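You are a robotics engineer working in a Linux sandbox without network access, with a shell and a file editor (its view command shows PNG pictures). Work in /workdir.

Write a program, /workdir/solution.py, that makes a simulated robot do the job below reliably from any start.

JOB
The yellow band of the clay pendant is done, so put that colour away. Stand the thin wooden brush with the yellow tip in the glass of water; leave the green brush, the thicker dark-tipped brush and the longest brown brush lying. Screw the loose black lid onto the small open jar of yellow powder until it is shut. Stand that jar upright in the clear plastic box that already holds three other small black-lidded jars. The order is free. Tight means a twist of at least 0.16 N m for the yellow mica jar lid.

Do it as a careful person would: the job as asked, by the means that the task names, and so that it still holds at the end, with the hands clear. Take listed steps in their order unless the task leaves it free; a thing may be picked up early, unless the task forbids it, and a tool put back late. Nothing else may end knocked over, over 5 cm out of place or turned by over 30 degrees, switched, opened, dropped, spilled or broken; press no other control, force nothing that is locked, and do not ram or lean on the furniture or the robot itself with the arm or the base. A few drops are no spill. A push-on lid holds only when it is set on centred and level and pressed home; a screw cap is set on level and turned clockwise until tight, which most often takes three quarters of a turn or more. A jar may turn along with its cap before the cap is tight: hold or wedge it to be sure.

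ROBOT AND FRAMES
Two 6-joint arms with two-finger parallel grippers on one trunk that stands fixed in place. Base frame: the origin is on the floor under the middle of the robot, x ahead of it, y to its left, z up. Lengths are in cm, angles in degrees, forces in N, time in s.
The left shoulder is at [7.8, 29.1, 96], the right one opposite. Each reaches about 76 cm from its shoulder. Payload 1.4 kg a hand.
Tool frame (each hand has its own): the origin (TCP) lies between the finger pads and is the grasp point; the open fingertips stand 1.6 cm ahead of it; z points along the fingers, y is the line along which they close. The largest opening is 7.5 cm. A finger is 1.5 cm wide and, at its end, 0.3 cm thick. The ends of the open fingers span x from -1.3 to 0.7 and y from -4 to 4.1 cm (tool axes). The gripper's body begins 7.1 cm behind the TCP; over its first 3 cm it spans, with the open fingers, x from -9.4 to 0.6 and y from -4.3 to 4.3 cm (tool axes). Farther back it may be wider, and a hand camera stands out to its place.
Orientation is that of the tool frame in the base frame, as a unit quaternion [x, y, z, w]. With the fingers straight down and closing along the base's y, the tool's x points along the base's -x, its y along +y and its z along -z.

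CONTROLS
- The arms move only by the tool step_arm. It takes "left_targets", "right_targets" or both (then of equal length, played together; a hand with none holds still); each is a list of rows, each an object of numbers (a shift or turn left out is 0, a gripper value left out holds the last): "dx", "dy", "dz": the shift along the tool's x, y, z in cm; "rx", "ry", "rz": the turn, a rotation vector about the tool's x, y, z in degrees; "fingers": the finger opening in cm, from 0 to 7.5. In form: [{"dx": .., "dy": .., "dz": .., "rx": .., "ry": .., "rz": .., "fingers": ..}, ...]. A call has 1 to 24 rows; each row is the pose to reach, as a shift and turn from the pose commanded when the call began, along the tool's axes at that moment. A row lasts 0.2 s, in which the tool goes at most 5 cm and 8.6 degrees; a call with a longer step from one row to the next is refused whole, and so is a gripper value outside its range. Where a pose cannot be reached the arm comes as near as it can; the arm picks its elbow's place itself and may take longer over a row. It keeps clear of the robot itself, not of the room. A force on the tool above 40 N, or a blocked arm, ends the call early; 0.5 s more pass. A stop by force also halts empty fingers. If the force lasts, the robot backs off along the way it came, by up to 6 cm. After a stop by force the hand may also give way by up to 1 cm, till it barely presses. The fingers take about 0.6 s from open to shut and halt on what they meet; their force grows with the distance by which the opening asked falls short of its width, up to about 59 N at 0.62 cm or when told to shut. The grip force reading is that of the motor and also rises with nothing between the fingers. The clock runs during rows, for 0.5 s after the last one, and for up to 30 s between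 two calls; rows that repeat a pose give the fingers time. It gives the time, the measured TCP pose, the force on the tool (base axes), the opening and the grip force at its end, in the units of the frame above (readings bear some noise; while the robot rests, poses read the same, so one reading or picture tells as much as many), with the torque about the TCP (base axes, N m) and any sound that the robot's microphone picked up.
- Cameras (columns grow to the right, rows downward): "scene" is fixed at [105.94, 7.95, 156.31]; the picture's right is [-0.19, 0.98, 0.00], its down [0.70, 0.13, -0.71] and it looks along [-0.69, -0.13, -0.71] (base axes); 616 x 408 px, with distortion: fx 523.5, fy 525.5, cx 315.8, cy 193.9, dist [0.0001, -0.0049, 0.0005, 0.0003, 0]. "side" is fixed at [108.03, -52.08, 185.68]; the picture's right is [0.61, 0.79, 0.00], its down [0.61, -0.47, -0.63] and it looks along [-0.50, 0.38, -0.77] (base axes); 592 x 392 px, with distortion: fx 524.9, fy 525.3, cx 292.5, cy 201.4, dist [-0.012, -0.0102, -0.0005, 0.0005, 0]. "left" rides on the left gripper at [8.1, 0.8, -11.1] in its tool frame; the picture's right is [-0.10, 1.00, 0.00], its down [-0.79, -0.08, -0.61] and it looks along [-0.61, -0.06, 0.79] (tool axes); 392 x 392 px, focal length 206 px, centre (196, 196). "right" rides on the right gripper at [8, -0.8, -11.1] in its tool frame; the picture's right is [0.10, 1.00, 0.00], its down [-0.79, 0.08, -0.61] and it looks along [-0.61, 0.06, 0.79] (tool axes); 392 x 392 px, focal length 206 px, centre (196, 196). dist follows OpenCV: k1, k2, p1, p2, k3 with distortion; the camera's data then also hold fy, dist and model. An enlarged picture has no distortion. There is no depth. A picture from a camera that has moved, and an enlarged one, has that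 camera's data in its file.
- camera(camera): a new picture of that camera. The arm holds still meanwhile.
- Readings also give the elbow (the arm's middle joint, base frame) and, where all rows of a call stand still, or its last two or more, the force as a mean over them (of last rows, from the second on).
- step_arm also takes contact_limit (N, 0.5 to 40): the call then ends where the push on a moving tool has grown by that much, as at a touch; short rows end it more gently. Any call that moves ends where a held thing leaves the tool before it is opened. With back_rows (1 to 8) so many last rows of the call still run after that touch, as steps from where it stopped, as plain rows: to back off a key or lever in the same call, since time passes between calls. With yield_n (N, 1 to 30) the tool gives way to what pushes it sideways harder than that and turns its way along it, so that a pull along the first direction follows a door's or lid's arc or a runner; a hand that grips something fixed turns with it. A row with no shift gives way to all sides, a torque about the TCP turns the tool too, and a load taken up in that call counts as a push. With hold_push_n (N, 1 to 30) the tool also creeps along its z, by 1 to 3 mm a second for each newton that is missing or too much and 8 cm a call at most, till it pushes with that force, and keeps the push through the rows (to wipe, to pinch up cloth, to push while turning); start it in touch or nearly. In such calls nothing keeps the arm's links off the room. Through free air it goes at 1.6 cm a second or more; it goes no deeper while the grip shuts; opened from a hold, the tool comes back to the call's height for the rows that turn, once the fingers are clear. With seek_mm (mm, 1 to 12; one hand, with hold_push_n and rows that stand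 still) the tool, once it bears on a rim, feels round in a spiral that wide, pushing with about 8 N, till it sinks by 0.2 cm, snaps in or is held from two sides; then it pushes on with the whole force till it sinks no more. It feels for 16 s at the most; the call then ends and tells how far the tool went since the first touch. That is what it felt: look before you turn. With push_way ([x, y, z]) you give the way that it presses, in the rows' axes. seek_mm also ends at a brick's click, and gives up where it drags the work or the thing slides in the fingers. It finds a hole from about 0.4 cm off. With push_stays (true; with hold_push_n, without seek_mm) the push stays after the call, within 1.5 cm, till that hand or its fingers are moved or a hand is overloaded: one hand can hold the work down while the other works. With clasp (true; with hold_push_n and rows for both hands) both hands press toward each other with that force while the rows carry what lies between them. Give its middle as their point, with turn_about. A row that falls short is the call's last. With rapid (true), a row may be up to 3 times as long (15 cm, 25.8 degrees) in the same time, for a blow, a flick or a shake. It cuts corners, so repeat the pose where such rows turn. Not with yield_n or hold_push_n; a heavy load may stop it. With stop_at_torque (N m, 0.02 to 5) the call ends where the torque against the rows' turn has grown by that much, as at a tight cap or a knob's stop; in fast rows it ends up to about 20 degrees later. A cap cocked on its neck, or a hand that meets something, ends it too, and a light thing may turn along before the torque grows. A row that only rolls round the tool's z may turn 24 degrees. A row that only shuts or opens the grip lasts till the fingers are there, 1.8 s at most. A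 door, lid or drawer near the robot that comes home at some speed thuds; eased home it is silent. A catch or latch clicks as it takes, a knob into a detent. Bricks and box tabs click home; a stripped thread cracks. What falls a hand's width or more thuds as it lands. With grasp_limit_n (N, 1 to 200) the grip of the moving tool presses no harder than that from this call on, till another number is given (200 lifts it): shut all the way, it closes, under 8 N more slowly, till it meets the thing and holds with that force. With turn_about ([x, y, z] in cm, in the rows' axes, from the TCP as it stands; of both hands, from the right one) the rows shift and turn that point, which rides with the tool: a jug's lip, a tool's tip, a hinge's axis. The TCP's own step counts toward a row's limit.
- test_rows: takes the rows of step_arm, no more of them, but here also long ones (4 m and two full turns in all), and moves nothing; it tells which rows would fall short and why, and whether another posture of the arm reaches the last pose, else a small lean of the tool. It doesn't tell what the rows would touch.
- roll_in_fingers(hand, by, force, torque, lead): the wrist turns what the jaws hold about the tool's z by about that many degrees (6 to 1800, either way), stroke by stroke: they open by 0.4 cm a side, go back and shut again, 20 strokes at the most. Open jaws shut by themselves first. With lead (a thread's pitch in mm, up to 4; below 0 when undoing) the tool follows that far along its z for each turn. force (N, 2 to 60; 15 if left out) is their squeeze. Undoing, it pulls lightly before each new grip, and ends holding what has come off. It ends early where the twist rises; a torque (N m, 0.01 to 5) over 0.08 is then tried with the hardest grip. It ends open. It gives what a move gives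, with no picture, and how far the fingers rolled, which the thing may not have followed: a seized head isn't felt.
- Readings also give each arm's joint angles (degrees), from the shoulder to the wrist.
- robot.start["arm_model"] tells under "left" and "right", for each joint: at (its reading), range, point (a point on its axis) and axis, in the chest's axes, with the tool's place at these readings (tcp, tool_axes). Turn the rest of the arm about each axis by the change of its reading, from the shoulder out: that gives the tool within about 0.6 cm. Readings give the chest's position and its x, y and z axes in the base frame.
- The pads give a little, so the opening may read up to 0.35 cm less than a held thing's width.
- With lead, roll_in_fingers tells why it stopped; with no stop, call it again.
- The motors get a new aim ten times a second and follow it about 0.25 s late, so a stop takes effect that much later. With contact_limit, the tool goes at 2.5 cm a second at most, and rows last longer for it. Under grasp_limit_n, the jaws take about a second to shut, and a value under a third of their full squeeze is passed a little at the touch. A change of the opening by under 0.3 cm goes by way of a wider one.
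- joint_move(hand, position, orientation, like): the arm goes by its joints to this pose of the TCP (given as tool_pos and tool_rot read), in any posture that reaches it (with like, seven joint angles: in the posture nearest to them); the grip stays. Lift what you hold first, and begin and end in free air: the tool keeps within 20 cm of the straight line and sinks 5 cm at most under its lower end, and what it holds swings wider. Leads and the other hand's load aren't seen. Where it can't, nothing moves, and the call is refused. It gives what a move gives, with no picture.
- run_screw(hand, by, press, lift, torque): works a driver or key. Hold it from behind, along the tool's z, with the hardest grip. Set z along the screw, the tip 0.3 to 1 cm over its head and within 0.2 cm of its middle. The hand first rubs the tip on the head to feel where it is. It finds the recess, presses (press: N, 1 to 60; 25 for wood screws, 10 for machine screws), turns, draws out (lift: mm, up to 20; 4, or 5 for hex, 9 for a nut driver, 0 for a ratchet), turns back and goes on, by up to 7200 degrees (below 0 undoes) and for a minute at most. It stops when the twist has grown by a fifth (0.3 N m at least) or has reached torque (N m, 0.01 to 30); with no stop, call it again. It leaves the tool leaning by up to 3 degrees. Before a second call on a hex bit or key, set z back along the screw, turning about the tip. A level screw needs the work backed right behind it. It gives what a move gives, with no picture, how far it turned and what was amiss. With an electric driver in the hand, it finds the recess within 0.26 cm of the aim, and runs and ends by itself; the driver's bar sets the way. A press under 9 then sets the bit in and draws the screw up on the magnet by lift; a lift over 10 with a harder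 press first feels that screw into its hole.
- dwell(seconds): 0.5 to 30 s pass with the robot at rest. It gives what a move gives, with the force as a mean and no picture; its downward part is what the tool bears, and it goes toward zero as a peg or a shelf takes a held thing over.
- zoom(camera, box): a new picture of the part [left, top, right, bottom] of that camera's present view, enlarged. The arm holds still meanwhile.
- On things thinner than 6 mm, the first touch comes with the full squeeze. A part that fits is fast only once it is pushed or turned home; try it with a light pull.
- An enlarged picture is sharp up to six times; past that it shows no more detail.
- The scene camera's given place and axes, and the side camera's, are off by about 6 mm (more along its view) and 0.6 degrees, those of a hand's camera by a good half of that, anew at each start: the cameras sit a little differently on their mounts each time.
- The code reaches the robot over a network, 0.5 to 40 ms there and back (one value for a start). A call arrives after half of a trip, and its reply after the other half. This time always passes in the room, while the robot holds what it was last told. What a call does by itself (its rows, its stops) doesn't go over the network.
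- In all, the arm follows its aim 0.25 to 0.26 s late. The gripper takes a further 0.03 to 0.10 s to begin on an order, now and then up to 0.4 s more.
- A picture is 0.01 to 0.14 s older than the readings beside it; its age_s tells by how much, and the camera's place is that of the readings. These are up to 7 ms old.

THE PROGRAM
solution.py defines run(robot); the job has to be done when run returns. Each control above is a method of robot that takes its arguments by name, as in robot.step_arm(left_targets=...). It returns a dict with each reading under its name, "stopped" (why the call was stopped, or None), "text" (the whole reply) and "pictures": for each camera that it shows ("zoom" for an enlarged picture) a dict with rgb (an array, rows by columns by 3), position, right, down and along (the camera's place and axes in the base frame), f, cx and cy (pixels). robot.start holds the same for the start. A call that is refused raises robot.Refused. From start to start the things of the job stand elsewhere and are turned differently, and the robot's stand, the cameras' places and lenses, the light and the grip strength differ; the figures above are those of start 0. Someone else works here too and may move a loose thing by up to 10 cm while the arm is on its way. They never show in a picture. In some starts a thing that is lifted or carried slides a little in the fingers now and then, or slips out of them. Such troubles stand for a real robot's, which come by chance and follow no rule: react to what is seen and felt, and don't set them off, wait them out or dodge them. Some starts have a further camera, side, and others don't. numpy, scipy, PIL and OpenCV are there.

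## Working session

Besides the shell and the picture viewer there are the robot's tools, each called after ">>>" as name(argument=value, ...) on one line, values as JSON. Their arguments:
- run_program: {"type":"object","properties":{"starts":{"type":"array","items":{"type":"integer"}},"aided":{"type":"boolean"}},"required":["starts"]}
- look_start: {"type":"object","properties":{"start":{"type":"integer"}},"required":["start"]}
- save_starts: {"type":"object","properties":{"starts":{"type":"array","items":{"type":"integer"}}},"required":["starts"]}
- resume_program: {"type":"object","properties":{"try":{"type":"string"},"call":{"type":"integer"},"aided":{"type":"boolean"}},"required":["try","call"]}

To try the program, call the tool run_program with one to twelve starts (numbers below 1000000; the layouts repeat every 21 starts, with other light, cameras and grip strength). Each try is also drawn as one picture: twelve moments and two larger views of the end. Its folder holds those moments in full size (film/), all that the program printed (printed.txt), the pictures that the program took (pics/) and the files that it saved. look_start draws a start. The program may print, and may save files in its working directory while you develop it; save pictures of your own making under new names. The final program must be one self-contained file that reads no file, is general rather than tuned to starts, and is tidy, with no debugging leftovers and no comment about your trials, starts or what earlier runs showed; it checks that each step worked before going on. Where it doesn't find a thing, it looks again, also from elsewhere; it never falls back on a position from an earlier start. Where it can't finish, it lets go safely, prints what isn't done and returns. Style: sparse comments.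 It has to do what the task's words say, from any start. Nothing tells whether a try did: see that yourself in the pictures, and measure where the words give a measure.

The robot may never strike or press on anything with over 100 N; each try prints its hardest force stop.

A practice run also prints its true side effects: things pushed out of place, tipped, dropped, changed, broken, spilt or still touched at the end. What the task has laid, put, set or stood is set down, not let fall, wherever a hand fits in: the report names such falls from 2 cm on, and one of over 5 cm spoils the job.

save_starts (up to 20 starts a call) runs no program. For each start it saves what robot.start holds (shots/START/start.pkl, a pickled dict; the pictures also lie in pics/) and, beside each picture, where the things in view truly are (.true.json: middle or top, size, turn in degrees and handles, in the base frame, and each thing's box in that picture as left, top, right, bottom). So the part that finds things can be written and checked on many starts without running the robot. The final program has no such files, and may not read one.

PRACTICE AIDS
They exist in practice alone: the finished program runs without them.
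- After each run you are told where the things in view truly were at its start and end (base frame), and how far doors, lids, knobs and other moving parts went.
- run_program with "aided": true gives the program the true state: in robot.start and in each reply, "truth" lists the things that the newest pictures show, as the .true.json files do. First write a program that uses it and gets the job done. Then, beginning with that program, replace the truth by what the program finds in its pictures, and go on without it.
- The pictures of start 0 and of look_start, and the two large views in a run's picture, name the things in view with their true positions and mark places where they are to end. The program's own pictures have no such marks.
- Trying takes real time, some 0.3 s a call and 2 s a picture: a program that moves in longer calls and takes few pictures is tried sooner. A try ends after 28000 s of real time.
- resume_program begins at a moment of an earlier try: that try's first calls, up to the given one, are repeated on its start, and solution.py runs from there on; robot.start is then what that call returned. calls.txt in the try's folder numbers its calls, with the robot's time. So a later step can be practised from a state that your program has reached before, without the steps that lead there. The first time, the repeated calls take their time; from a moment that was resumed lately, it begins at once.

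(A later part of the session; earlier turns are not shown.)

View /workdir/tmp/m6.png

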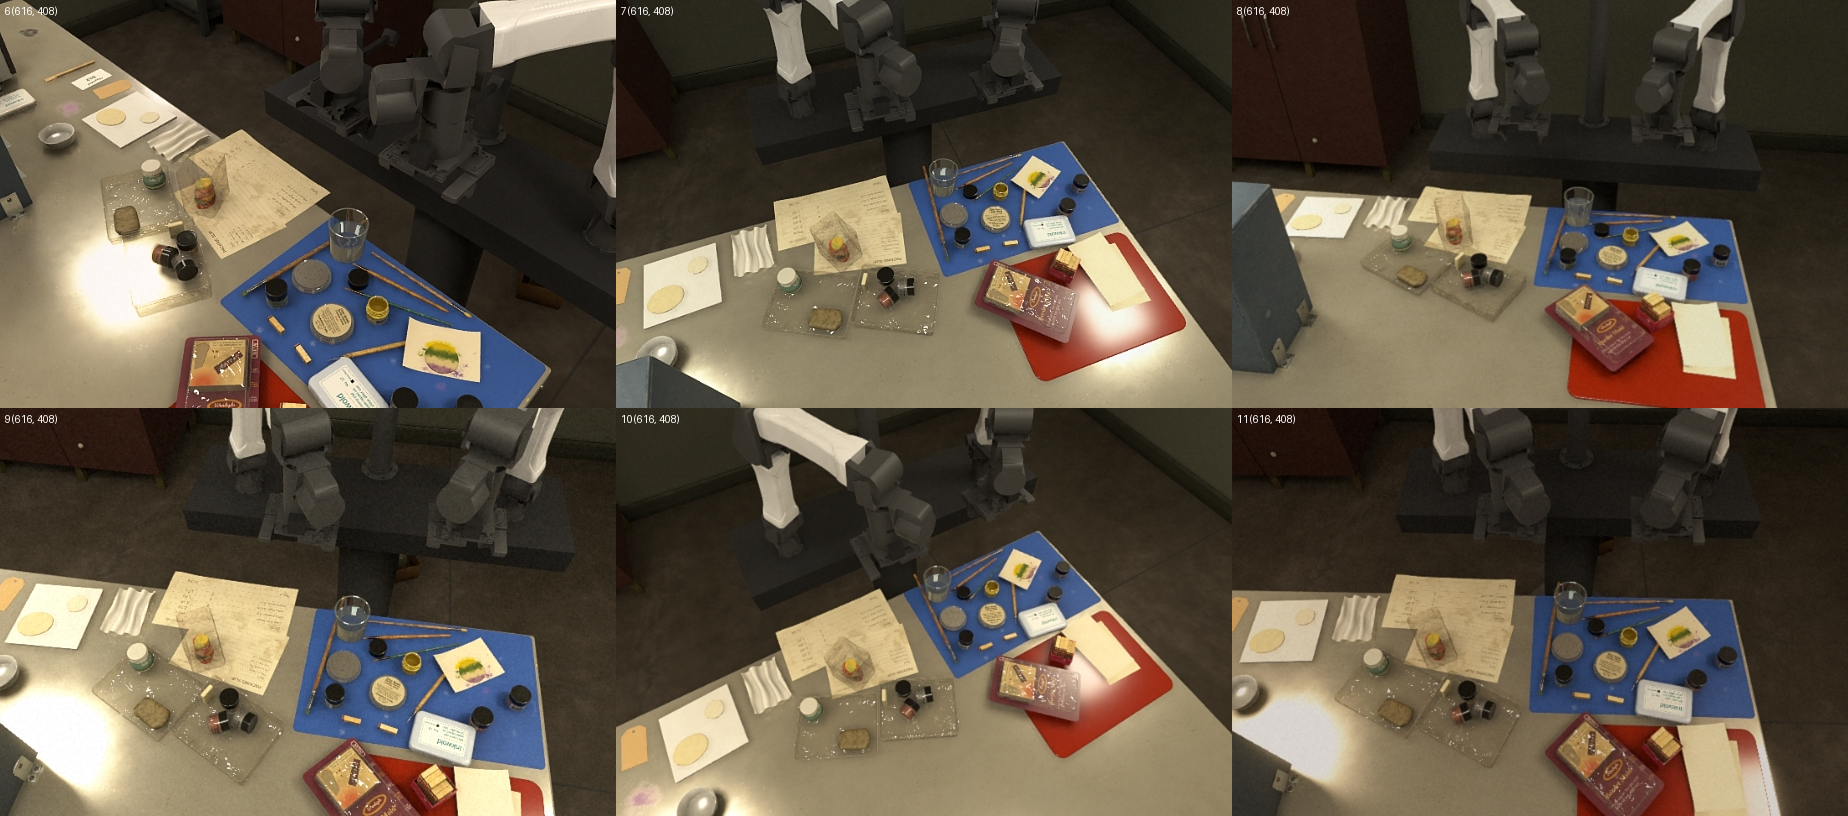

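View /workdir/tmp/m12.png

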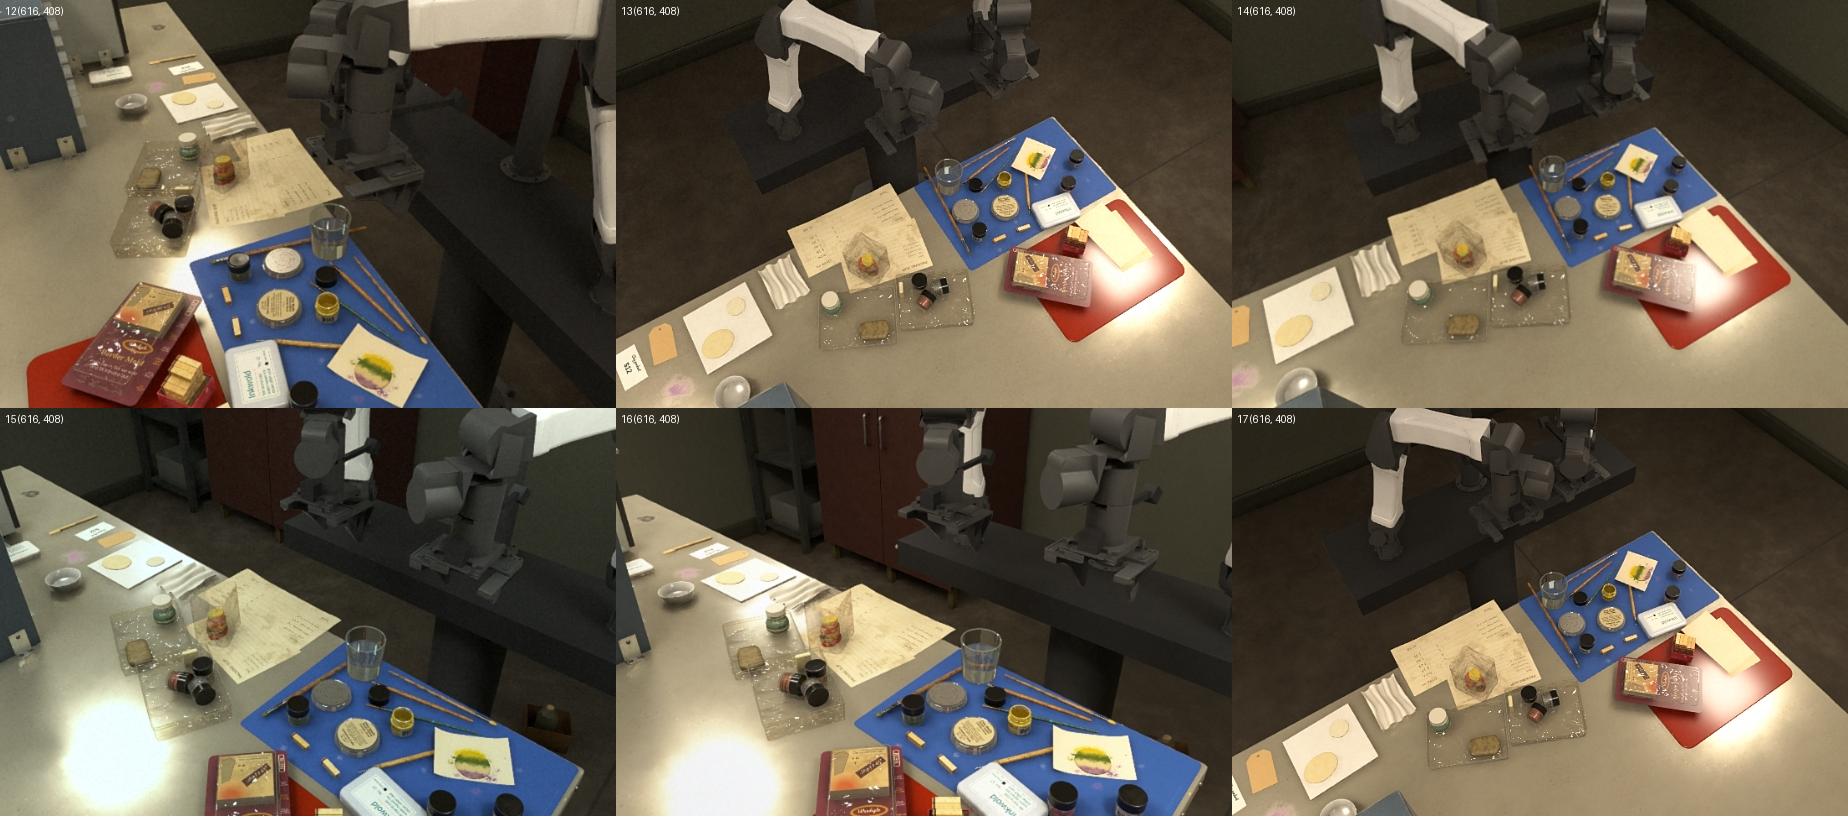

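```bash
cd /workdir; python3 - <<'E'
import json,glob,pickle,os
for i in sorted(map(int,os.listdir('shots'))):
    T={}
    for f in glob.glob(f'/workdir/shots/{i}/pics/*.true.json'):
        for t in json.load(open(f))['things']: T.setdefault(t['name'],t)
    d=pickle.load(open(f'/workdir/shots/{i}/start.pkl','rb'))
    s=''
    for n in ['round paint brush','yellow mica jar','yellow mica jar lid','brush water glass','clear pigment box']:
        t=T.get(n)
        s+=' '+str(None if not t else (t.get('centre',t.get('top'))[:2],t['yaw']))
    print(i,i%21,s,d['pictures']['scene']['position'],d['pictures'].get('side',{}).get('position'))
    if i==0: print(T.keys())
E
python3 -c "
from PIL import Image
W=Image.new('RGB',(392*4,392*2))
for k,(i,c) in enumerate([(0,'left'),(0,'right'),(1,'left'),(1,'right')]):
    im=Image.open(f'shots/{i}/pics/000_{c}.png').convert('RGB')
    if k<2: W.paste(im.resize((784,784),Image.LANCZOS),(k*784,0))
W.save('tmp/a.png')
"
```

```text
0 0  ([36.2, 16.5], 92.0) ([46.1, 15.5], 161.0) ([43.0, 9.0], -90.0) ([39.5, 3.2], -90.0) ([63.9, -15.6], -116.0) [105.94   7.95 156.31] [108.03 -52.08 185.68]
dict_keys(['round paint brush', 'water cup', 'yellow mica jar', 'clear pigment box', 'short paint brush', 'brush water glass', 'order form', 'thin paint brush', 'yellow mica jar lid', 'long paint brush', 'clay scrap', 'clear plastic bag', 'packing slip', 'paper scrap'])
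1 1  ([31.2, 11.5], 92.0) ([41.1, 10.5], 161.0) ([38.0, 4.0], -90.0) ([34.5, -1.8], -90.0) ([58.9, -20.6], -116.0) [ 82.4   89.16 162.19] [ 73.21 -45.58 165.21]
2 2  ([36.2, 11.5], 92.0) ([46.1, 10.6], 161.0) ([43.0, 4.0], -90.0) ([39.5, -1.8], -90.0) ([63.9, -20.6], -116.0) [109.37   3.73 152.28] [ 60.2   61.32 152.27]
3 3  ([36.2, 16.5], 92.0) ([46.1, 15.5], 161.0) ([43.0, 9.0], -90.0) ([39.5, 3.2], -90.0) ([63.9, -15.6], -116.0) [ 95.44 -14.54 164.61] [ 78.35 -64.96 193.89]
4 4  ([31.2, 11.5], 92.0) ([41.1, 10.5], 161.0) ([38.0, 4.0], -90.0) ([34.5, -1.8], -90.0) ([58.9, -20.6], -116.0) [102.13   7.71 154.21] [ 89.61  72.37 176.95]
5 5  ([36.2, 11.5], 92.0) ([46.1, 10.5], 161.0) ([43.0, 4.0], -90.0) ([39.5, -1.8], -90.0) ([63.9, -20.6], -116.0) [ 96.12  16.65 162.55] [ 83.58  90.01 163.51]
6 6  ([31.2, 11.5], 92.0) ([41.1, 10.5], 161.0) ([38.0, 4.0], -90.0) ([34.5, -1.8], -90.0) ([58.9, -20.6], -116.0) [ 84.32  39.13 156.55] [126.72  -8.41 180.32]
7 7  ([36.2, 11.5], 92.0) ([46.1, 10.5], 161.0) ([43.0, 4.0], -90.0) ([39.5, -1.8], -90.0) ([63.9, -20.6], -116.0) [ 97.55 -24.31 161.6 ] [ 81.61  39.62 161.63]
8 8  ([31.2, 11.5], 92.0) ([41.1, 10.5], 161.0) ([38.0, 4.0], -90.0) ([34.5, -1.8], -90.0) ([58.9, -20.6], -116.0) [139.24   2.17 164.16] [165.43 -48.32 186.28]
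9 9  ([36.2, 11.5], 92.0) ([46.1, 10.6], 161.0) ([43.0, 4.0], -90.0) ([39.5, -1.8], -90.0) ([63.9, -20.6], -116.0) [ 94.96   0.24 166.55] [ 87.21 -92.24 226.05]
10 10  ([31.2, 11.5], 92.0) ([41.1, 10.5], 161.0) ([38.0, 4.0], -90.0) ([34.5, -1.8], -90.0) ([58.9, -20.6], -116.0) [ 83.36 -30.95 166.31] [130.52 -16.25 229.4 ]
11 11  ([36.2, 11.5], 92.0) ([46.1, 10.5], 161.0) ([43.0, 4.0], -90.0) ([39.5, -1.8], -90.0) ([63.9, -20.6], -116.0) [ 92.84  -5.28 168.26] [ 98.34 -63.15 188.54]
12 12  ([31.2, 11.5], 92.0) ([41.1, 10.6], 161.0) ([38.0, 4.0], -90.0) ([34.5, -1.8], -90.0) ([58.9, -20.6], -116.0) [ 66.14  61.85 146.62] [133.99  33.07 161.88]
13 13  ([36.2, 11.5], 92.0) ([46.1, 10.6], 161.0) ([43.0, 4.0], -90.0) ([39.5, -1.8], -90.0) ([63.9, -20.6], -116.0) [102.8  -41.34 196.74] [ 87.33  29.09 164.09]
14 14  ([31.2, 11.5], 92.0) ([41.1, 10.5], 161.0) ([38.0, 4.0], -90.0) ([34.5, -1.8], -90.0) ([58.9, -20.6], -116.0) [ 88.4  -33.54 161.52] [ 72.07  58.12 147.56]
15 15  ([36.2, 11.5], 92.0) ([46.1, 10.5], 161.0) ([43.0, 4.0], -90.0) ([39.5, -1.8], -90.0) ([63.9, -20.6], -116.0) [ 98.48  39.95 146.67] [ 80.18 -53.57 158.49]
16 16  ([36.2, 11.5], 92.0) ([46.1, 10.5], 161.0) ([43.0, 4.0], -90.0) ([39.5, -1.8], -90.0) ([63.9, -20.6], -116.0) [102.9   42.31 139.02] [108.29 -42.98 139.02]
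17 17  ([36.2, 11.5], 92.0) ([46.1, 10.5], 161.0) ([43.0, 4.0], -90.0) ([39.5, -1.8], -90.0) ([63.9, -20.6], -116.0) [105.79 -48.05 192.04] [ 53.11  50.06 164.92]
18 18  ([36.2, 11.5], 92.0) ([46.1, 10.5], 161.0) ([43.0, 4.0], -90.0) ([39.5, -1.8], -90.0) ([63.9, -20.6], -116.0) [ 89.71 -25.25 167.34] [ 95.49  47.38 143.26]
19 19  ([36.2, 11.5], 92.0) ([46.1, 10.5], 161.0) ([43.0, 4.0], -90.0) ([39.5, -1.8], -90.0) ([63.9, -20.6], -116.0) [105.03 -10.06 157.43] [ 47.81  62.53 153.55]
20 20  ([36.2, 11.5], 92.0) ([46.1, 10.5], 161.0) ([43.0, 4.0], -90.0) ([39.5, -1.8], -90.0) ([63.9, -20.6], -116.0) [101.08  36.97 146.73] [ 73.07 -49.33 165.38]
21 0  ([36.2, 16.5], 92.0) ([46.1, 15.5], 161.0) ([43.0, 9.0], -90.0) ([39.5, 3.2], -90.0) ([63.9, -15.6], -116.0) [127.32 -17.06 183.1 ] [ 70.87 -43.61 166.78]
22 1  ([31.2, 11.5], 92.0) ([41.1, 10.6], 161.0) ([38.0, 4.0], -90.0) ([34.5, -1.8], -90.0) ([58.9, -20.6], -116.0) [ 85.03 -37.06 162.42] [166.99 -31.19 190.7 ]
23 2  ([36.2, 11.5], 92.0) ([46.1, 10.5], 161.0) ([43.0, 4.0], -90.0) ([39.5, -1.8], -90.0) ([63.9, -20.6], -116.0) [ 98.16  37.55 149.57] [111.22 -45.92 189.15]
41 20  ([36.2, 11.5], 92.0) ([46.1, 10.5], 161.0) ([43.0, 4.0], -90.0) ([39.5, -1.8], -90.0) ([63.9, -20.6], -116.0) [ 96.48  69.24 146.51] [ 93.42 -38.29 163.25]
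100 16  ([36.2, 11.5], 92.0) ([46.1, 10.5], 161.0) ([43.0, 4.0], -90.0) ([39.5, -1.8], -90.0) ([63.9, -20.6], -116.0) [ 91.78  36.04 156.7 ] [ 88.26 -29.67 166.85]
101 17  ([36.2, 11.5], 92.0) ([46.1, 10.5], 161.0) ([43.0, 4.0], -90.0) ([39.5, -1.8], -90.0) ([63.9, -20.6], -116.0) [ 87.9  -55.85 201.47] [ 95.14  46.47 166.38]
102 18  ([36.2, 11.5], 92.0) ([46.1, 10.5], 161.0) ([43.0, 4.0], -90.0) ([39.5, -1.8], -90.0) ([63.9, -20.6], -116.0) [123.18  25.93 144.77] [ 84.18  74.34 152.22]
1003 16  ([36.2, 11.5], 92.0) ([46.1, 10.5], 161.0) ([43.0, 4.0], -90.0) ([39.5, -1.8], -90.0) ([63.9, -20.6], -116.0) [ 83.9  -72.43 189.88] [114.31 -21.36 143.18]
5004 6  ([31.2, 11.5], 92.0) ([41.1, 10.5], 161.0) ([38.0, 4.0], -90.0) ([34.5, -1.8], -90.0) ([58.9, -20.6], -116.0) [ 77.07 -38.05 167.15] [111.51 -66.89 227.21]
77777 14  ([31.2, 11.5], 92.0) ([41.1, 10.5], 161.0) ([38.0, 4.0], -90.0) ([34.5, -1.8], -90.0) ([58.9, -20.6], -116.0) [102.06 -32.42 196.96] [ 86.24  43.83 151.14]
123456 18  ([36.2, 11.5], 92.0) ([46.1, 10.5], 161.0) ([43.0, 4.0], -90.0) ([39.5, -1.8], -90.0) ([63.9, -20.6], -116.0) [ 99.85  45.49 139.93] [109.96 -38.91 139.87]
500000 11  ([36.2, 11.5], 92.0) ([46.1, 10.5], 161.0) ([43.0, 4.0], -90.0) ([39.5, -1.8], -90.0) ([63.9, -20.6], -116.0) [121.68  16.28 148.89] [ 92.19  70.27 148.92]
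999999 0  ([36.2, 16.5], 92.0) ([46.1, 15.5], 161.0) ([43.0, 9.0], -90.0) ([39.5, 3.2], -90.0) ([63.9, -15.6], -116.0) [112.82  -4.73 196.84] [ 45.69  51.53 168.34]
```

View /workdir/tmp/a.png

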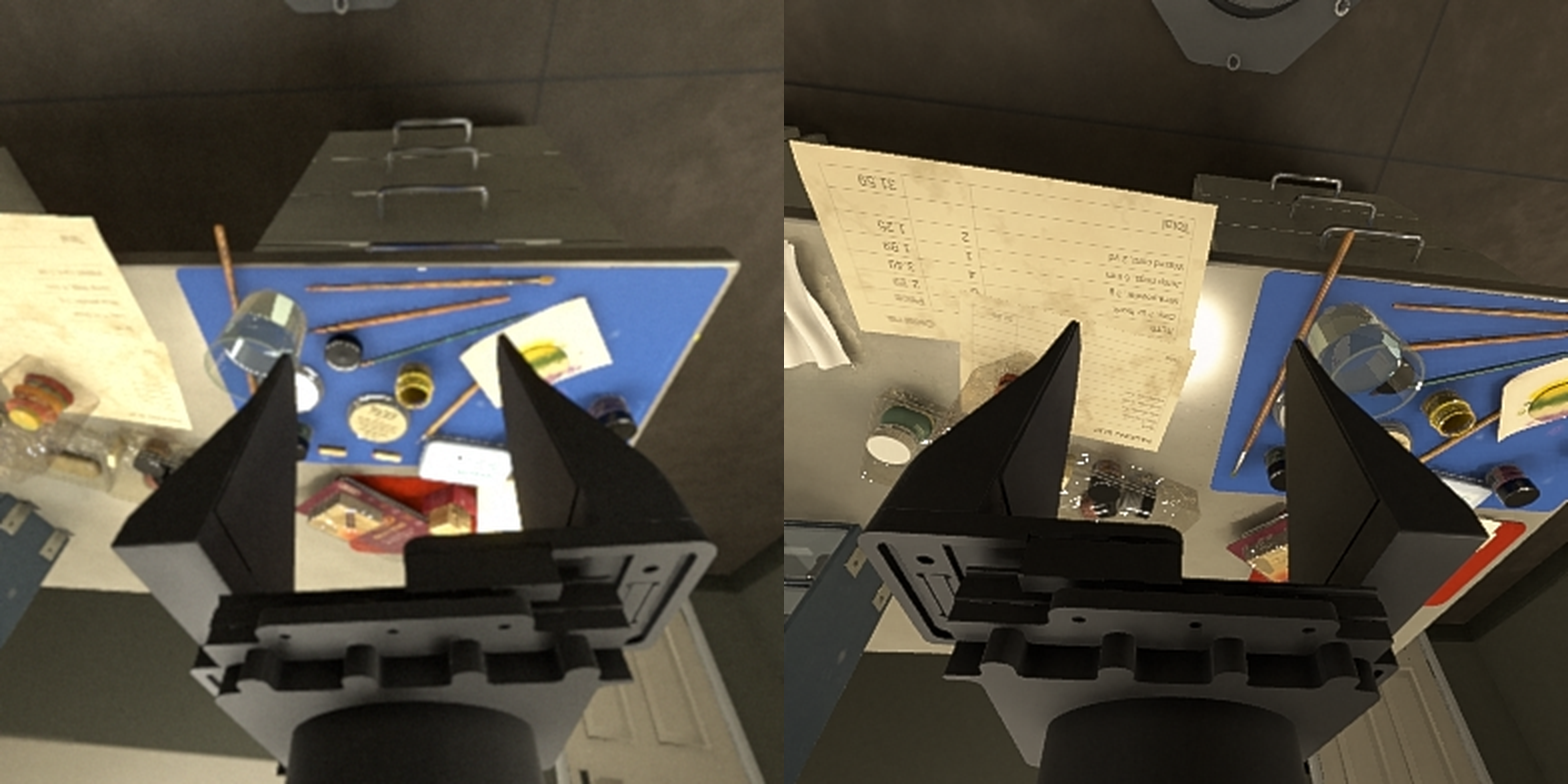

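```bash
cd /workdir; cat > solution.py <<'E'
import time, pickle, numpy as np
def run(robot):
    print(dir(robot))
    t=time.time()
    r=robot.zoom(camera='scene',box=[330,170,500,290]); print(r['text'], r.keys(), {k:(v if k!='rgb' else v.shape) for k,v in r['pictures']['zoom'].items()}, time.time()-t)
    r=robot.zoom(camera='scene',box=[360,205,462,273]); print(r['pictures']['zoom']['rgb'].shape, time.time()-t)
    r=robot.zoom(camera='scene',box=[150,250,300,370]); print(r['pictures']['zoom']['rgb'].shape, time.time()-t)
    r=robot.step_arm(left_targets=[{'dx':-3*i,'dz':1.0*i} for i in range(1,6)]); print(r['text'], r.keys(), r['pictures'].keys(), time.time()-t)
    r=robot.dwell(seconds=1); print(r['text'], time.time()-t)
    r=robot.camera(camera='left'); print(r['text'], r['pictures'].keys(), time.time()-t)
    r=robot.zoom(camera='left',box=[130,130,260,260]); print({k:(v if k!='rgb' else v.shape) for k,v in r['pictures']['zoom'].items()}, time.time()-t)
    r=robot.zoom(camera='scene',box=[330,90,530,290]); print(r['pictures']['zoom']['rgb'].shape, time.time()-t)
    r=robot.test_rows(left_targets=[{'rz':90},{'rz':170}]); print(r['text'])
    print(r.keys())
    print(r.get('truth'))
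E
```

```text
(no output)
```

>>> run_program(starts=[0], aided=true)

```text
start 0: the program ran to its end; ended at 3 s after 9 calls; force stops 0; side effects: none; picture: runs/003_start0/film.png
truly, at the start (base frame, cm): round paint brush middle [36.2, 16.5, 80.4], turned 92.0 degrees; water cup top [39.5, 3.1, 80.7], turned -90.0 degrees; yellow mica jar middle [46.1, 15.5, 81.8], turned 161.0 degrees; clear pigment box top [63.9, -15.6, 80.1], turned -116.0 degrees; short paint brush middle [39.2, 14.5, 80.4], turned -79.0 degrees; brush water glass middle [39.5, 3.2, 83.9], turned -90.0 degrees; order form middle [37.1, -23.2, 80.0], its own corners [[30.6, -9.0, 80.1], [29.6, -36.9, 80.0], [43.6, -37.4, 80.0], [44.6, -9.5, 80.0]], 100% lying open; thin paint brush middle [42.4, 16.7, 80.4], turned -69.0 degrees; yellow mica jar lid middle [43.0, 9.0, 80.8], turned -90.0 degrees; long paint brush middle [44.9, -0.8, 80.5], turned -7.0 degrees; clay scrap middle [49.0, -24.4, 84.6], turned 168.0 degrees; clear plastic bag middle [48.8, -24.3, 84.5]; packing slip middle [47.4, -19.8, 80.0], its own corners [[42.7, -8.7, 80.0], [38.9, -28.3, 80.0], [52.1, -30.9, 80.0], [55.9, -11.3, 80.0]], 100% lying open; clay scrap middle [48.8, -24.6, 83.9], turned -124.0 degrees; paper scrap middle [43.7, 26.5, 80.3], its own corners [[37.3, 29.0, 80.7], [43.1, 19.7, 81.3], [50.2, 23.9, 80.8], [44.3, 33.4, 80.4]], 100% lying open; clay scrap middle [49.2, -24.3, 83.2], turned -170.0 degrees
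truly, at the end (base frame, cm): round paint brush middle [36.2, 16.5, 80.4], turned 92.0 degrees; water cup top [39.5, 3.1, 80.7], turned -90.0 degrees; yellow mica jar middle [46.1, 15.5, 81.8], turned 161.0 degrees; clear pigment box top [63.9, -15.6, 80.1], turned -116.0 degrees; thin paint brush middle [42.4, 16.7, 80.4], turned -69.0 degrees; short paint brush middle [39.2, 14.5, 80.4], turned -79.0 degrees; yellow mica jar lid middle [43.0, 9.0, 80.8], turned -90.0 degrees; silicone mat middle [48.5, 17.3, 80.1], turned -90.0 degrees; bead pot lid middle [52.2, 11.6, 81.2], turned 67.0 degrees; needle tool middle [51.8, 18.8, 80.5], turned -32.0 degrees; brush water glass middle [39.5, 3.2, 83.9], turned -90.0 degrees; bead pot middle [52.2, 11.6, 80.7], turned 67.0 degrees; paper scrap middle [43.7, 26.5, 80.3], its own corners [[37.3, 29.0, 80.7], [43.1, 19.7, 81.3], [50.2, 23.9, 80.8], [44.3, 33.4, 80.4]], 100% lying open; oval clay pendant middle [45.0, 27.3, 80.3], turned -60.0 degrees; glitter pot lid middle [47.9, 2.9, 80.9], turned -70.0 degrees; glitter pot middle [47.9, 2.9, 80.6], turned -70.0 degrees
) 8.76092004776001
left hand would fall short: row 2 (row 2: joint 6 at its end (1 is at the shoulder); short by 0.1 cm and 28.0 degrees; no clear posture reaches the last pose from here)
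dict_keys(['stopped', 'text', 'left hand would fall short', 'truth', 'pictures'])
[{'name': 'round paint brush', 'centre': [36.2, 16.5, 80.4], 'size': [20.0, 0.6, 0.6], 'yaw': 92.0, 'tilt': 0, 'foot_top_z': [80.0, 80.7]}, {'name': 'water cup', 'top': [39.5, 3.1, 80.7], 'size': [4.1, 4.1], 'yaw': -90.0}, {'name': 'yellow mica jar', 'centre': [46.1, 15.5, 81.8], 'size': [3.5, 3.5, 3.3], 'yaw': 161.0, 'tilt': 0, 'foot_top_z': [80.1, 83.4]}, {'name': 'clear pigment box', 'top': [63.9, -15.6, 80.1], 'size': [15.3, 11.3], 'yaw': -116.0}, {'name': 'thin paint brush', 'centre': [42.4, 16.7, 80.4], 'size': [18.3, 0.5, 0.5], 'yaw': -69.0, 'tilt': 0, 'foot_top_z': [80.0, 80.7]}, {'name': 'short paint brush', 'centre': [39.2, 14.5, 80.4], 'size': [17.8, 0.7, 0.7], 'yaw': -79.0, 'tilt': 0, 'foot_top_z': [80.0, 80.8]}, {'name': 'yellow mica jar lid', 'centre': [43.0, 9.0, 80.8], 'size': [3.6, 3.6, 1.4], 'yaw': -90.0, 'tilt': 0, 'foot_top_z': [80.1, 81.6]}, {'name': 'silicone mat', 'centre': [48.5, 17.3, 80.1], 'size': [43.6, 26.9, 0.1], 'yaw': -90.0, 'tilt': 0, 'foot_top_z': [80.0, 80.1]}, {'name': 'bead pot lid', 'centre': [52.2, 11.6, 81.2], 'size': [6.9, 6.7, 0.7], 'yaw': 67.0, 'tilt': 0, 'foot_top_z': [80.9, 81.6]}, {'name': 'needle tool', 'centre': [51.8, 18.8, 80.5], 'size': [12.8, 0.7, 0.7], 'yaw': -32.0, 'tilt': 0, 'foot_top_z': [80.1, 80.8]}, {'name': 'brush water glass', 'centre': [39.5, 3.2, 83.9], 'size': [6.8, 6.6, 7.5], 'yaw': -90.0, 'tilt': 1, 'foot_top_z': [80.1, 87.7]}, {'name': 'bead pot', 'centre': [52.2, 11.6, 80.7], 'size': [6.9, 6.7, 1.2], 'yaw': 67.0, 'tilt': 0, 'foot_top_z': [80.1, 81.4]}, {'name': 'paper scrap', 'centre': [43.7, 26.5, 80.3], 'corners': [[50.2, 23.9, 80.8], [44.3, 33.4, 80.4], [37.3, 29.0, 80.7], [43.1, 19.7, 81.3]], 'top_z': 81.3, 'own_corners':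 [[37.3, 29.0, 80.7], [43.1, 19.7, 81.3], [50.2, 23.9, 80.8], [44.3, 33.4, 80.4]], 'lies_open': 1.0}, {'name': 'oval clay pendant', 'centre': [45.0, 27.3, 80.3], 'size': [5.1, 4.9, 0.2], 'yaw': -60.0, 'tilt': 0, 'foot_top_z': [80.1, 80.4]}, {'name': 'glitter pot lid', 'centre': [47.9, 2.9, 80.9], 'size': [6.7, 6.5, 0.7], 'yaw': -70.0, 'tilt': 0, 'foot_top_z': [80.6, 81.3]}, {'name': 'glitter pot', 'centre': [47.9, 2.9, 80.6], 'size': [6.7, 6.5, 1.0], 'yaw': -70.0, 'tilt': 0, 'foot_top_z': [80.1, 81.1]}]
```

```bash
cd /workdir; ls -R runs/003_start0; cat runs/003_start0/calls.txt; head -c 6000 runs/003_start0/printed.txt
```

```text
runs/003_start0:
calls.txt
film
film.png
pics
printed.txt
solution.py

runs/003_start0/film:
00_0s.png
01_0s.png
02_0s.png
03_0s.png
04_0s.png
05_0s.png
06_3s.png
07_3s.png
08_3s.png
09_3s.png
10_3s.png
11_3s.png

runs/003_start0/pics:
000_left.json
000_left.png
000_right.json
000_right.png
000_scene.json
000_scene.png
000_side.json
000_side.png
001_zoom.json
001_zoom.png
002_zoom.json
002_zoom.png
003_zoom.json
003_zoom.png
006_left.json
006_left.png
007_zoom.json
007_zoom.png
008_zoom.json
008_zoom.png
1 0.0 s zoom
2 0.1 s zoom
3 0.1 s zoom
4 1.6 s step_arm
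5 3.1 s dwell
6 3.1 s camera
7 3.1 s zoom
8 3.2 s zoom
9 3.2 s test_rows
['Refused', '__class__', '__delattr__', '__dict__', '__dir__', '__doc__', '__eq__', '__firstlineno__', '__format__', '__ge__', '__getattr__', '__getattribute__', '__getstate__', '__gt__', '__hash__', '__init__', '__init_subclass__', '__le__', '__lt__', '__module__', '__ne__', '__new__', '__reduce__', '__reduce_ex__', '__repr__', '__setattr__', '__sizeof__', '__static_attributes__', '__str__', '__subclasshook__', '__weakref__', '_answer', '_n', 'start']
3.44 times; it has an f, cx and cy of its own dict_keys(['stopped', 'text', '3.44 times; it has an f, cx and cy of its own', 'truth', 'pictures']) {'position': array([105.94,   7.95, 156.31]), 'right': array([-0.1903,  0.9817,  0.    ]), 'down': array([ 0.696 ,  0.1349, -0.7053]), 'along': array([-0.6924, -0.1342, -0.709 ]), 'f': 1798.3, 'cx': -32.8, 'cy': 81.7, 'age_s': 0.039, 'rgb': (411, 616, 3)} 1.5525548458099365
(411, 616, 3) 2.5889694690704346
(411, 616, 3) 3.825204849243164
time_s: 1.6
left_tool_pos: [43.38, 16.7, 95.36]
left_tool_rot: [0.003, 1.0, -0.001, -0.002]
left_force: [-3.9, -0.1, 0.3]
left_wrist_torque: [0.01, 0.07, 0.09]
left_finger_gap: 7.51
left_grip_force: 0.1
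left_joint angles: [17.6, 39.8, 0.0, 56.9, 83.5, 89.8, 17.3]
left_elbow: [24.0, 24.3, 116.31]
right_tool_pos: [31.1, -11.83, 99.77]
right_tool_rot: [-0.002, 1.0, 0.003, -0.001]
right_force: [0.0, -1.0, 0.2]
right_wrist_torque: [0.0, 0.02, -0.01]
right_finger_gap: 7.51
right_grip_force: 0.0
right_joint angles: [31.5, 16.5, 0.0, 81.6, 81.8, 89.7, 31.3]
right_elbow: [14.11, -24.99, 121.29]
left joints allow a turn about the tool's z of: [140.0, -100.0]
chest position: [-0.01, -0.0, 96.01]
chest axes: [[1.0, 0.0, 0.0], [0.0, 1.0, 0.0], [0.0, 0.0, 1.0]] dict_keys(['stopped', 'text', 'time_s', 'left_tool_pos', 'left_tool_rot', 'left_force', 'left_wrist_torque', 'left_finger_gap', 'left_grip_force', 'left_joint angles', 'left_elbow', 'right_tool_pos', 'right_tool_rot', 'right_force', 'right_wrist_torque', 'right_finger_gap', 'right_grip_force', 'right_joint angles', 'right_elbow', "left joints allow a turn about the tool's z of", 'chest position', 'chest axes', 'truth', 'pictures']) dict_keys([]) 5.250105857849121
time_s: 3.1
left_tool_pos: [43.71, 16.61, 95.38]
left_tool_rot: [0.003, 1.0, -0.003, 0.004]
left_force: [2.2, -1.8, 2.6]
left_mean force: [2.07, -1.0, 2.65]
left_wrist_torque: [0.04, 0.02, 0.02]
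left_finger_gap: 7.51
left_grip_force: 0.1
left_joint angles: [17.6, 39.9, 0.0, 56.5, 83.0, 89.8, 17.3]
left_elbow: [24.1, 24.32, 116.21]
right_tool_pos: [31.1, -11.83, 99.77]
right_tool_rot: [-0.002, 1.0, 0.003, -0.001]
right_force: [-0.1, -0.2, 0.4]
right_mean force: [-0.02, 0.2, 0.08]
right_wrist_torque: [0.0, 0.01, 0.02]
right_finger_gap: 7.51
right_grip_force: 0.0
right_joint angles: [31.5, 16.5, 0.0, 81.6, 81.8, 89.7, 31.3]
right_elbow: [14.11, -24.99, 121.29]
chest position: [-0.01, -0.0, 96.01]
chest axes: [[1.0, 0.0, 0.0], [0.0, 1.0, 0.0], [0.0, 0.0, 1.0]] 6.541540145874023
taken dict_keys(['left']) 7.324538707733154
{'position': array([ 35.55,  17.47, 106.47]), 'right': array([ 0.1025,  0.9947, -0.0062]), 'down': array([ 0.7819, -0.0768,  0.6186]), 'along': array([ 0.6149, -0.0682, -0.7856]), 'f': 622.0, 'cx': 199.0, 'cy': 199.0, 'age_s': 0.051, 'rgb': (392, 392, 3)} 8.039133310317993
(411, 616, 3) 8.76092004776001
left hand would fall short: row 2 (row 2: joint 6 at its end (1 is at the shoulder); short by 0.1 cm and 28.0 degrees; no clear posture reaches the last pose from here)
dict_keys(['stopped', 'text', 'left hand would fall short', 'truth', 'pictures'])
[{'name': 'round paint brush', 'centre': [36.2, 16.5, 80.4], 'size': [20.0, 0.6, 0.6], 'yaw': 92.0, 'tilt': 0, 'foot_top_z': [80.0, 80.7]}, {'name': 'water cup', 'top': [39.5, 3.1, 80.7], 'size': [4.1, 4.1], 'yaw': -90.0}, {'name': 'yellow mica jar', 'centre': [46.1, 15.5, 81.8], 'size': [3.5, 3.5, 3.3], 'yaw': 161.0, 'tilt': 0, 'foot_top_z': [80.1, 83.4]}, {'name': 'clear pigment box', 'top': [63.9, -15.6, 80.1], 'size': [15.3, 11.3], 'yaw': -116.0}, {'name': 'thin paint brush', 'centre': [42.4, 16.7, 80.4], 'size': [18.3, 0.5, 0.5], 'yaw': -69.0, 'tilt': 0, 'foot_top_z': [80.0, 80.7]}, {'name': 'short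 paint brush', 'centre': [39.2, 14.5, 80.4], 'size': [17.8, 0.7, 0.7], 'yaw': -79.0, 'tilt': 0, 'foot_top_z': [80.0, 80.8]}, {'name': 'yellow mica jar lid', 'centre': [43.0, 9.0, 80.8], 'size': [3.6, 3.6, 1.4], 'yaw': -90.0, 'tilt': 0, 'foot_top_z': [80.1, 81.6]}, {'name': 'silicone mat', 'centre': [48.5, 17.3, 80.1], 'size': [43.6, 26.9, 0.1], 'yaw': -90.0, 'tilt': 0, 'foot_top_z': [80.0, 80.1]}, {'name': 'bead pot lid', 'centre': [52.2, 11.6, 81.2], 'size': [6.9, 6.7, 0.7], 'yaw': 67.0, 'tilt': 0, 'foot_top_z': [80.9, 81.6]}, {'name': 'needle tool', 'centre': [51.8, 18.8, 80.5], 'size': [12.8, 0.7, 0.7], 'yaw': -32.0, 'tilt': 0, 'foot_top_z': [80.1, 80.8]}, {'name': 'brush water glass', 'centre': [39.5, 3.2, 83.9], 'size': [6.8, 6.6, 7.5], 'yaw': -90.0, 'tilt': 1, 'foot_top_z': [80.1, 87.7]}, {'name': 'bead pot', 'centre': [52.2, 11.6, 80.7], 'size': [6.9, 6.7, 1.2], 'yaw': 67.0, 'tilt': 0, 'foot_top_z': [80.1, 81.4]}, {'name': 'paper scrap', 'centre': [43.7, 26.5, 80.3], 'corners': [[50.2, 23.9, 80.8], [44.3, 33.4, 80.4], [37.3, 29.0, 80.7], [43.1, 19.7, 81.3]], 'top_z': 81.3, 'own_corners': [[37.3, 29.0, 80.7], [43.1, 19.7, 81.3], [50.2, 23.9, 80.8], [44.3, 33.4, 80.4]], 'lies_open': 1.0}, {'name': 'oval clay pendant', 'centre': [45.0, 27.3, 80.3], 'size': [5.1, 4.9, 0.2], 'yaw': -60.0, 'tilt': 0, 'foot_top_z': [80.1, 80.4]}, {'name': 'glitter pot lid', 'centre': [47.9, 2.9, 80.9], 'size': [6.7, 6.5, 0.7], 'yaw': -70.0, 'tilt': 0, 'foot_top_z': [80.6, 81.3]}, {'name': 'glitter pot', 'centre': [47.9, 2.9, 80.6], 'size': [6.7, 6.5, 1.0], 'yaw': -70.0, 'tilt': 0, 'foot_top_z': [80.1, 81.1]}]
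```

```bash
cd /workdir; cat > mont.py <<'E'
import sys
from PIL import Image, ImageDraw
def mont(files,out,cols=3,scale=1.0,labels=None):
    ims=[Image.open(f).convert('RGB') if isinstance(f,str) else Image.fromarray(f) for f in files]
    ims=[im.resize((int(im.width*scale),int(im.height*scale)),Image.LANCZOS) for im in ims]
    w=max(i.width for i in ims);h=max(i.height for i in ims)
    cols=min(cols,len(ims))
    W=Image.new('RGB',(w*cols,h*((len(ims)+cols-1)//cols)))
    for k,im in enumerate(ims):
        lab=labels[k] if labels else (files[k].split('/')[-1] if isinstance(files[k],str) else str(k))
        ImageDraw.Draw(im).text((3,3),str(lab),fill='red')
        W.paste(im,(k%cols*w,k//cols*h))
    W.save(out)
if __name__=='__main__':
    mont(sys.argv[4:],sys.argv[1],int(sys.argv[2]),float(sys.argv[3]))
E
P=runs/003_start0/pics; python3 mont.py tmp/a.png 3 1 $P/001_zoom.png $P/002_zoom.png $P/003_zoom.png $P/006_left.png $P/007_zoom.png $P/008_zoom.png
```

```text
(no output)
```

View /workdir/tmp/a.png

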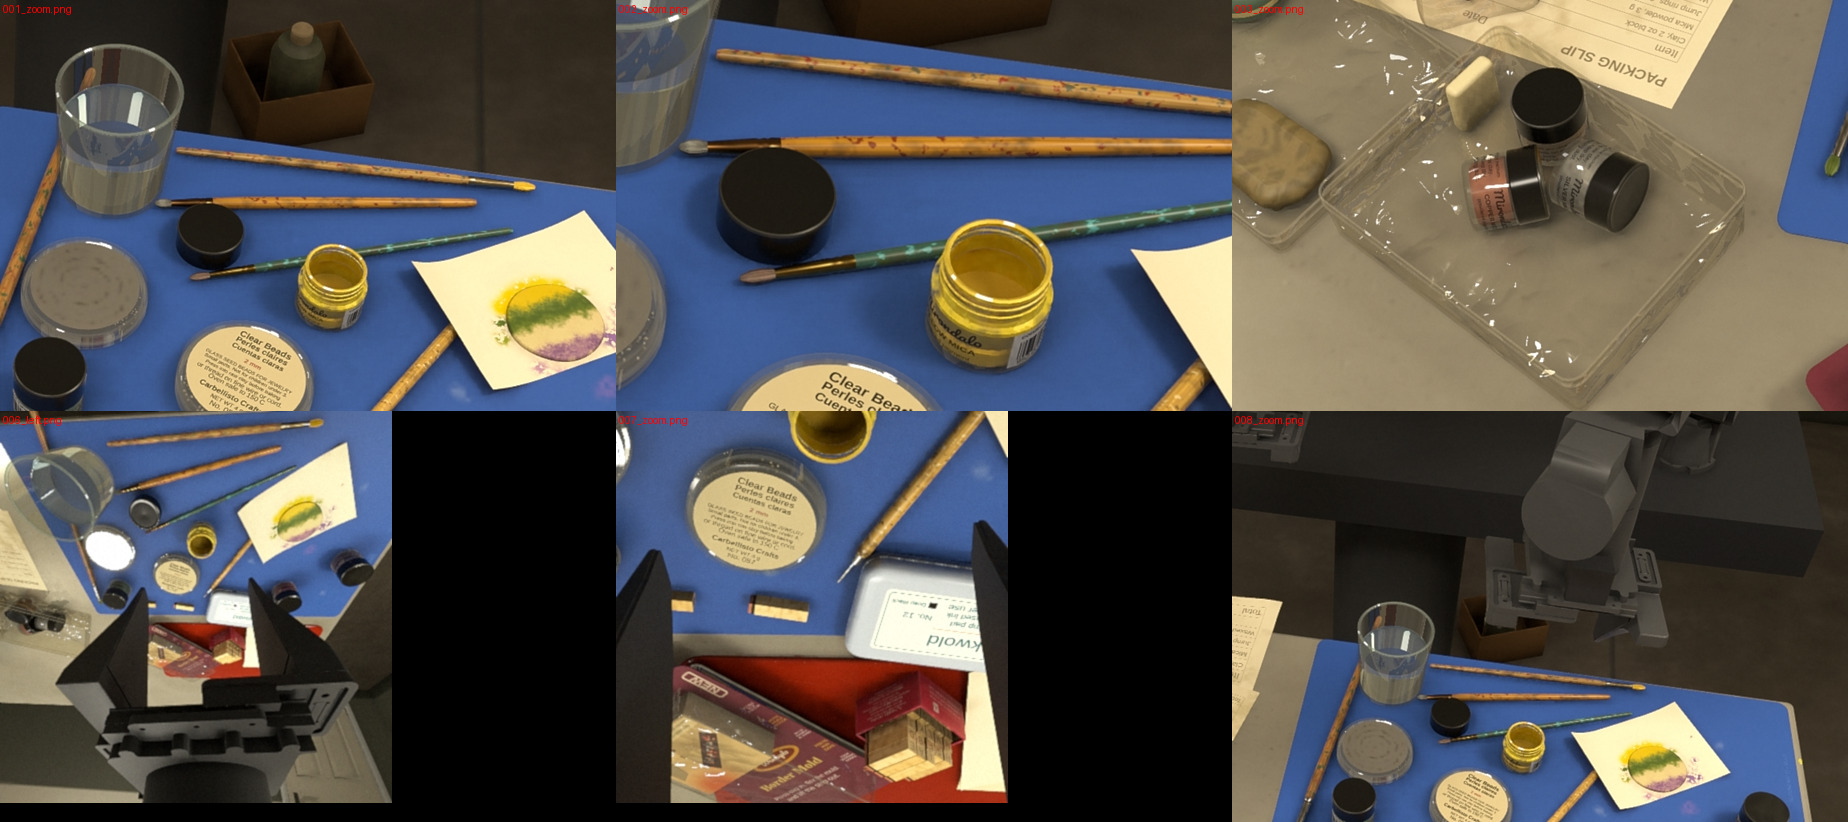

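```bash
cd /workdir; cat > base.py <<'E'
import time, pickle, numpy as np, cv2
from scipy.spatial.transform import Rotation as Rot

DOWN=np.array([[-1.,0,0],[0,1,0],[0,0,-1]])
def Rz(a): return Rot.from_euler('z',a,degrees=True).as_matrix()
def Ry(a): return Rot.from_euler('y',a,degrees=True).as_matrix()
def Rx(a): return Rot.from_euler('x',a,degrees=True).as_matrix()
def rv(R): return Rot.from_matrix(R).as_rotvec(degrees=True)
def mat(v): return Rot.from_rotvec(v,degrees=True).as_matrix()
LOG=[]
class Arm:
    def __init__(s,robot,side):
        s.robot,s.side=robot,side
        s.take(robot.start)
        s.cp,s.cR=s.p.copy(),s.R.copy()
    def take(s,r):
        s.r=r
        s.p=np.array(r[s.side+'_tool_pos'],float); s.R=Rot.from_quat(r[s.side+'_tool_rot']).as_matrix()
        s.q=np.array(r[s.side+'_joint angles']); s.F=np.array(r[s.side+'_force']); s.T=np.array(r[s.side+'_wrist_torque'])
        s.gap=r[s.side+'_finger_gap']; s.gf=r[s.side+'_grip_force']
    def send(s,poses,fingers=None,**kw):
        rows=[]
        for p,R in poses:
            d=s.cR.T@(p-s.cp); w=rv(s.cR.T@R)
            row=dict(zip(['dx','dy','dz','rx','ry','rz'],map(float,[*d,*w])))
            if fingers is not None: row['fingers']=float(fingers)
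            rows.append(row)
        r=s.robot.step_arm(**{s.side+'_targets':rows},**kw)
        s.take(r)
        s.cp,s.cR=poses[-1][0].copy(),poses[-1][1].copy()
        if r['stopped']: print('STOP',r['stopped'])
        return r
    def go(s,p,R=None,fingers=None,v=3.,w=7.,hold=0,**kw):
        p=np.array(p,float); R=s.cR if R is None else R
        p0,R0=s.cp.copy(),s.cR.copy(); a=rv(R0.T@R)
        n=int(max(1,np.ceil(np.linalg.norm(p-p0)/v),np.ceil(np.linalg.norm(a)/w)))
        P=[(p0+(p-p0)*k/n,R0@mat(a*k/n)) for k in range(1,n+1)]+[(p,R)]*hold
        for i in range(0,len(P),20):
            r=s.send(P[i:i+20],fingers,**kw)
            if r['stopped']: break
        return r
    def show(s,tag=''):
        print(tag,'t=%.1f'%s.r['time_s'],'p',s.p,'err',np.round(s.p-s.cp,2),'rerr',np.round(rv(s.R@s.cR.T),1),'F',s.F,'T',s.T,'gap',s.gap,s.gf,'q',s.q)
    def snap(s,box=None,tag=''):
        r=s.robot.camera(camera=s.side) if box is None else s.robot.zoom(camera=s.side,box=box)
        pic=list(r['pictures'].values())[0]
        LOG.append(dict(tag=tag,side=s.side,pic=pic,truth=r.get('truth'),p=s.p,R=s.R,q=s.q,gap=s.gap,box=box,cp=s.cp,cR=s.cR))
        return pic
def dump(robot,name='log.pkl'):
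    pickle.dump(dict(log=LOG,start=robot.start),open(name,'wb'))
E
cat > exp1.py <<'E'
def run(robot):
    np.set_printoptions(suppress=True,linewidth=200)
    L=Arm(robot,'left')
    L.snap()
    for p,yaw,tilt in [((44,10,96),0,0),((44,10,91),0,0),((50,10,91),0,0),((50,16,91),0,0),((44,16,91),0,0),((44,10,91),0,0),((44,12,93),40,0),((44,12,93),-40,0),((44,12,93),-80,0),((44,12,93),0,0),((44,12,95),0,20),((44,12,95),0,-20),((44,10,96),0,0)]:
        L.go(p,Rz(yaw)@Ry(tilt)@DOWN,hold=2); L.show()
        L.snap()
    r=robot.zoom(camera='left',box=[130,60,260,190]); print(r['truth'][:2])
    print(LOG[-1]['truth'][:2])
    dump(robot)
E
cat base.py exp1.py > solution.py
```

```text
(no output)
```

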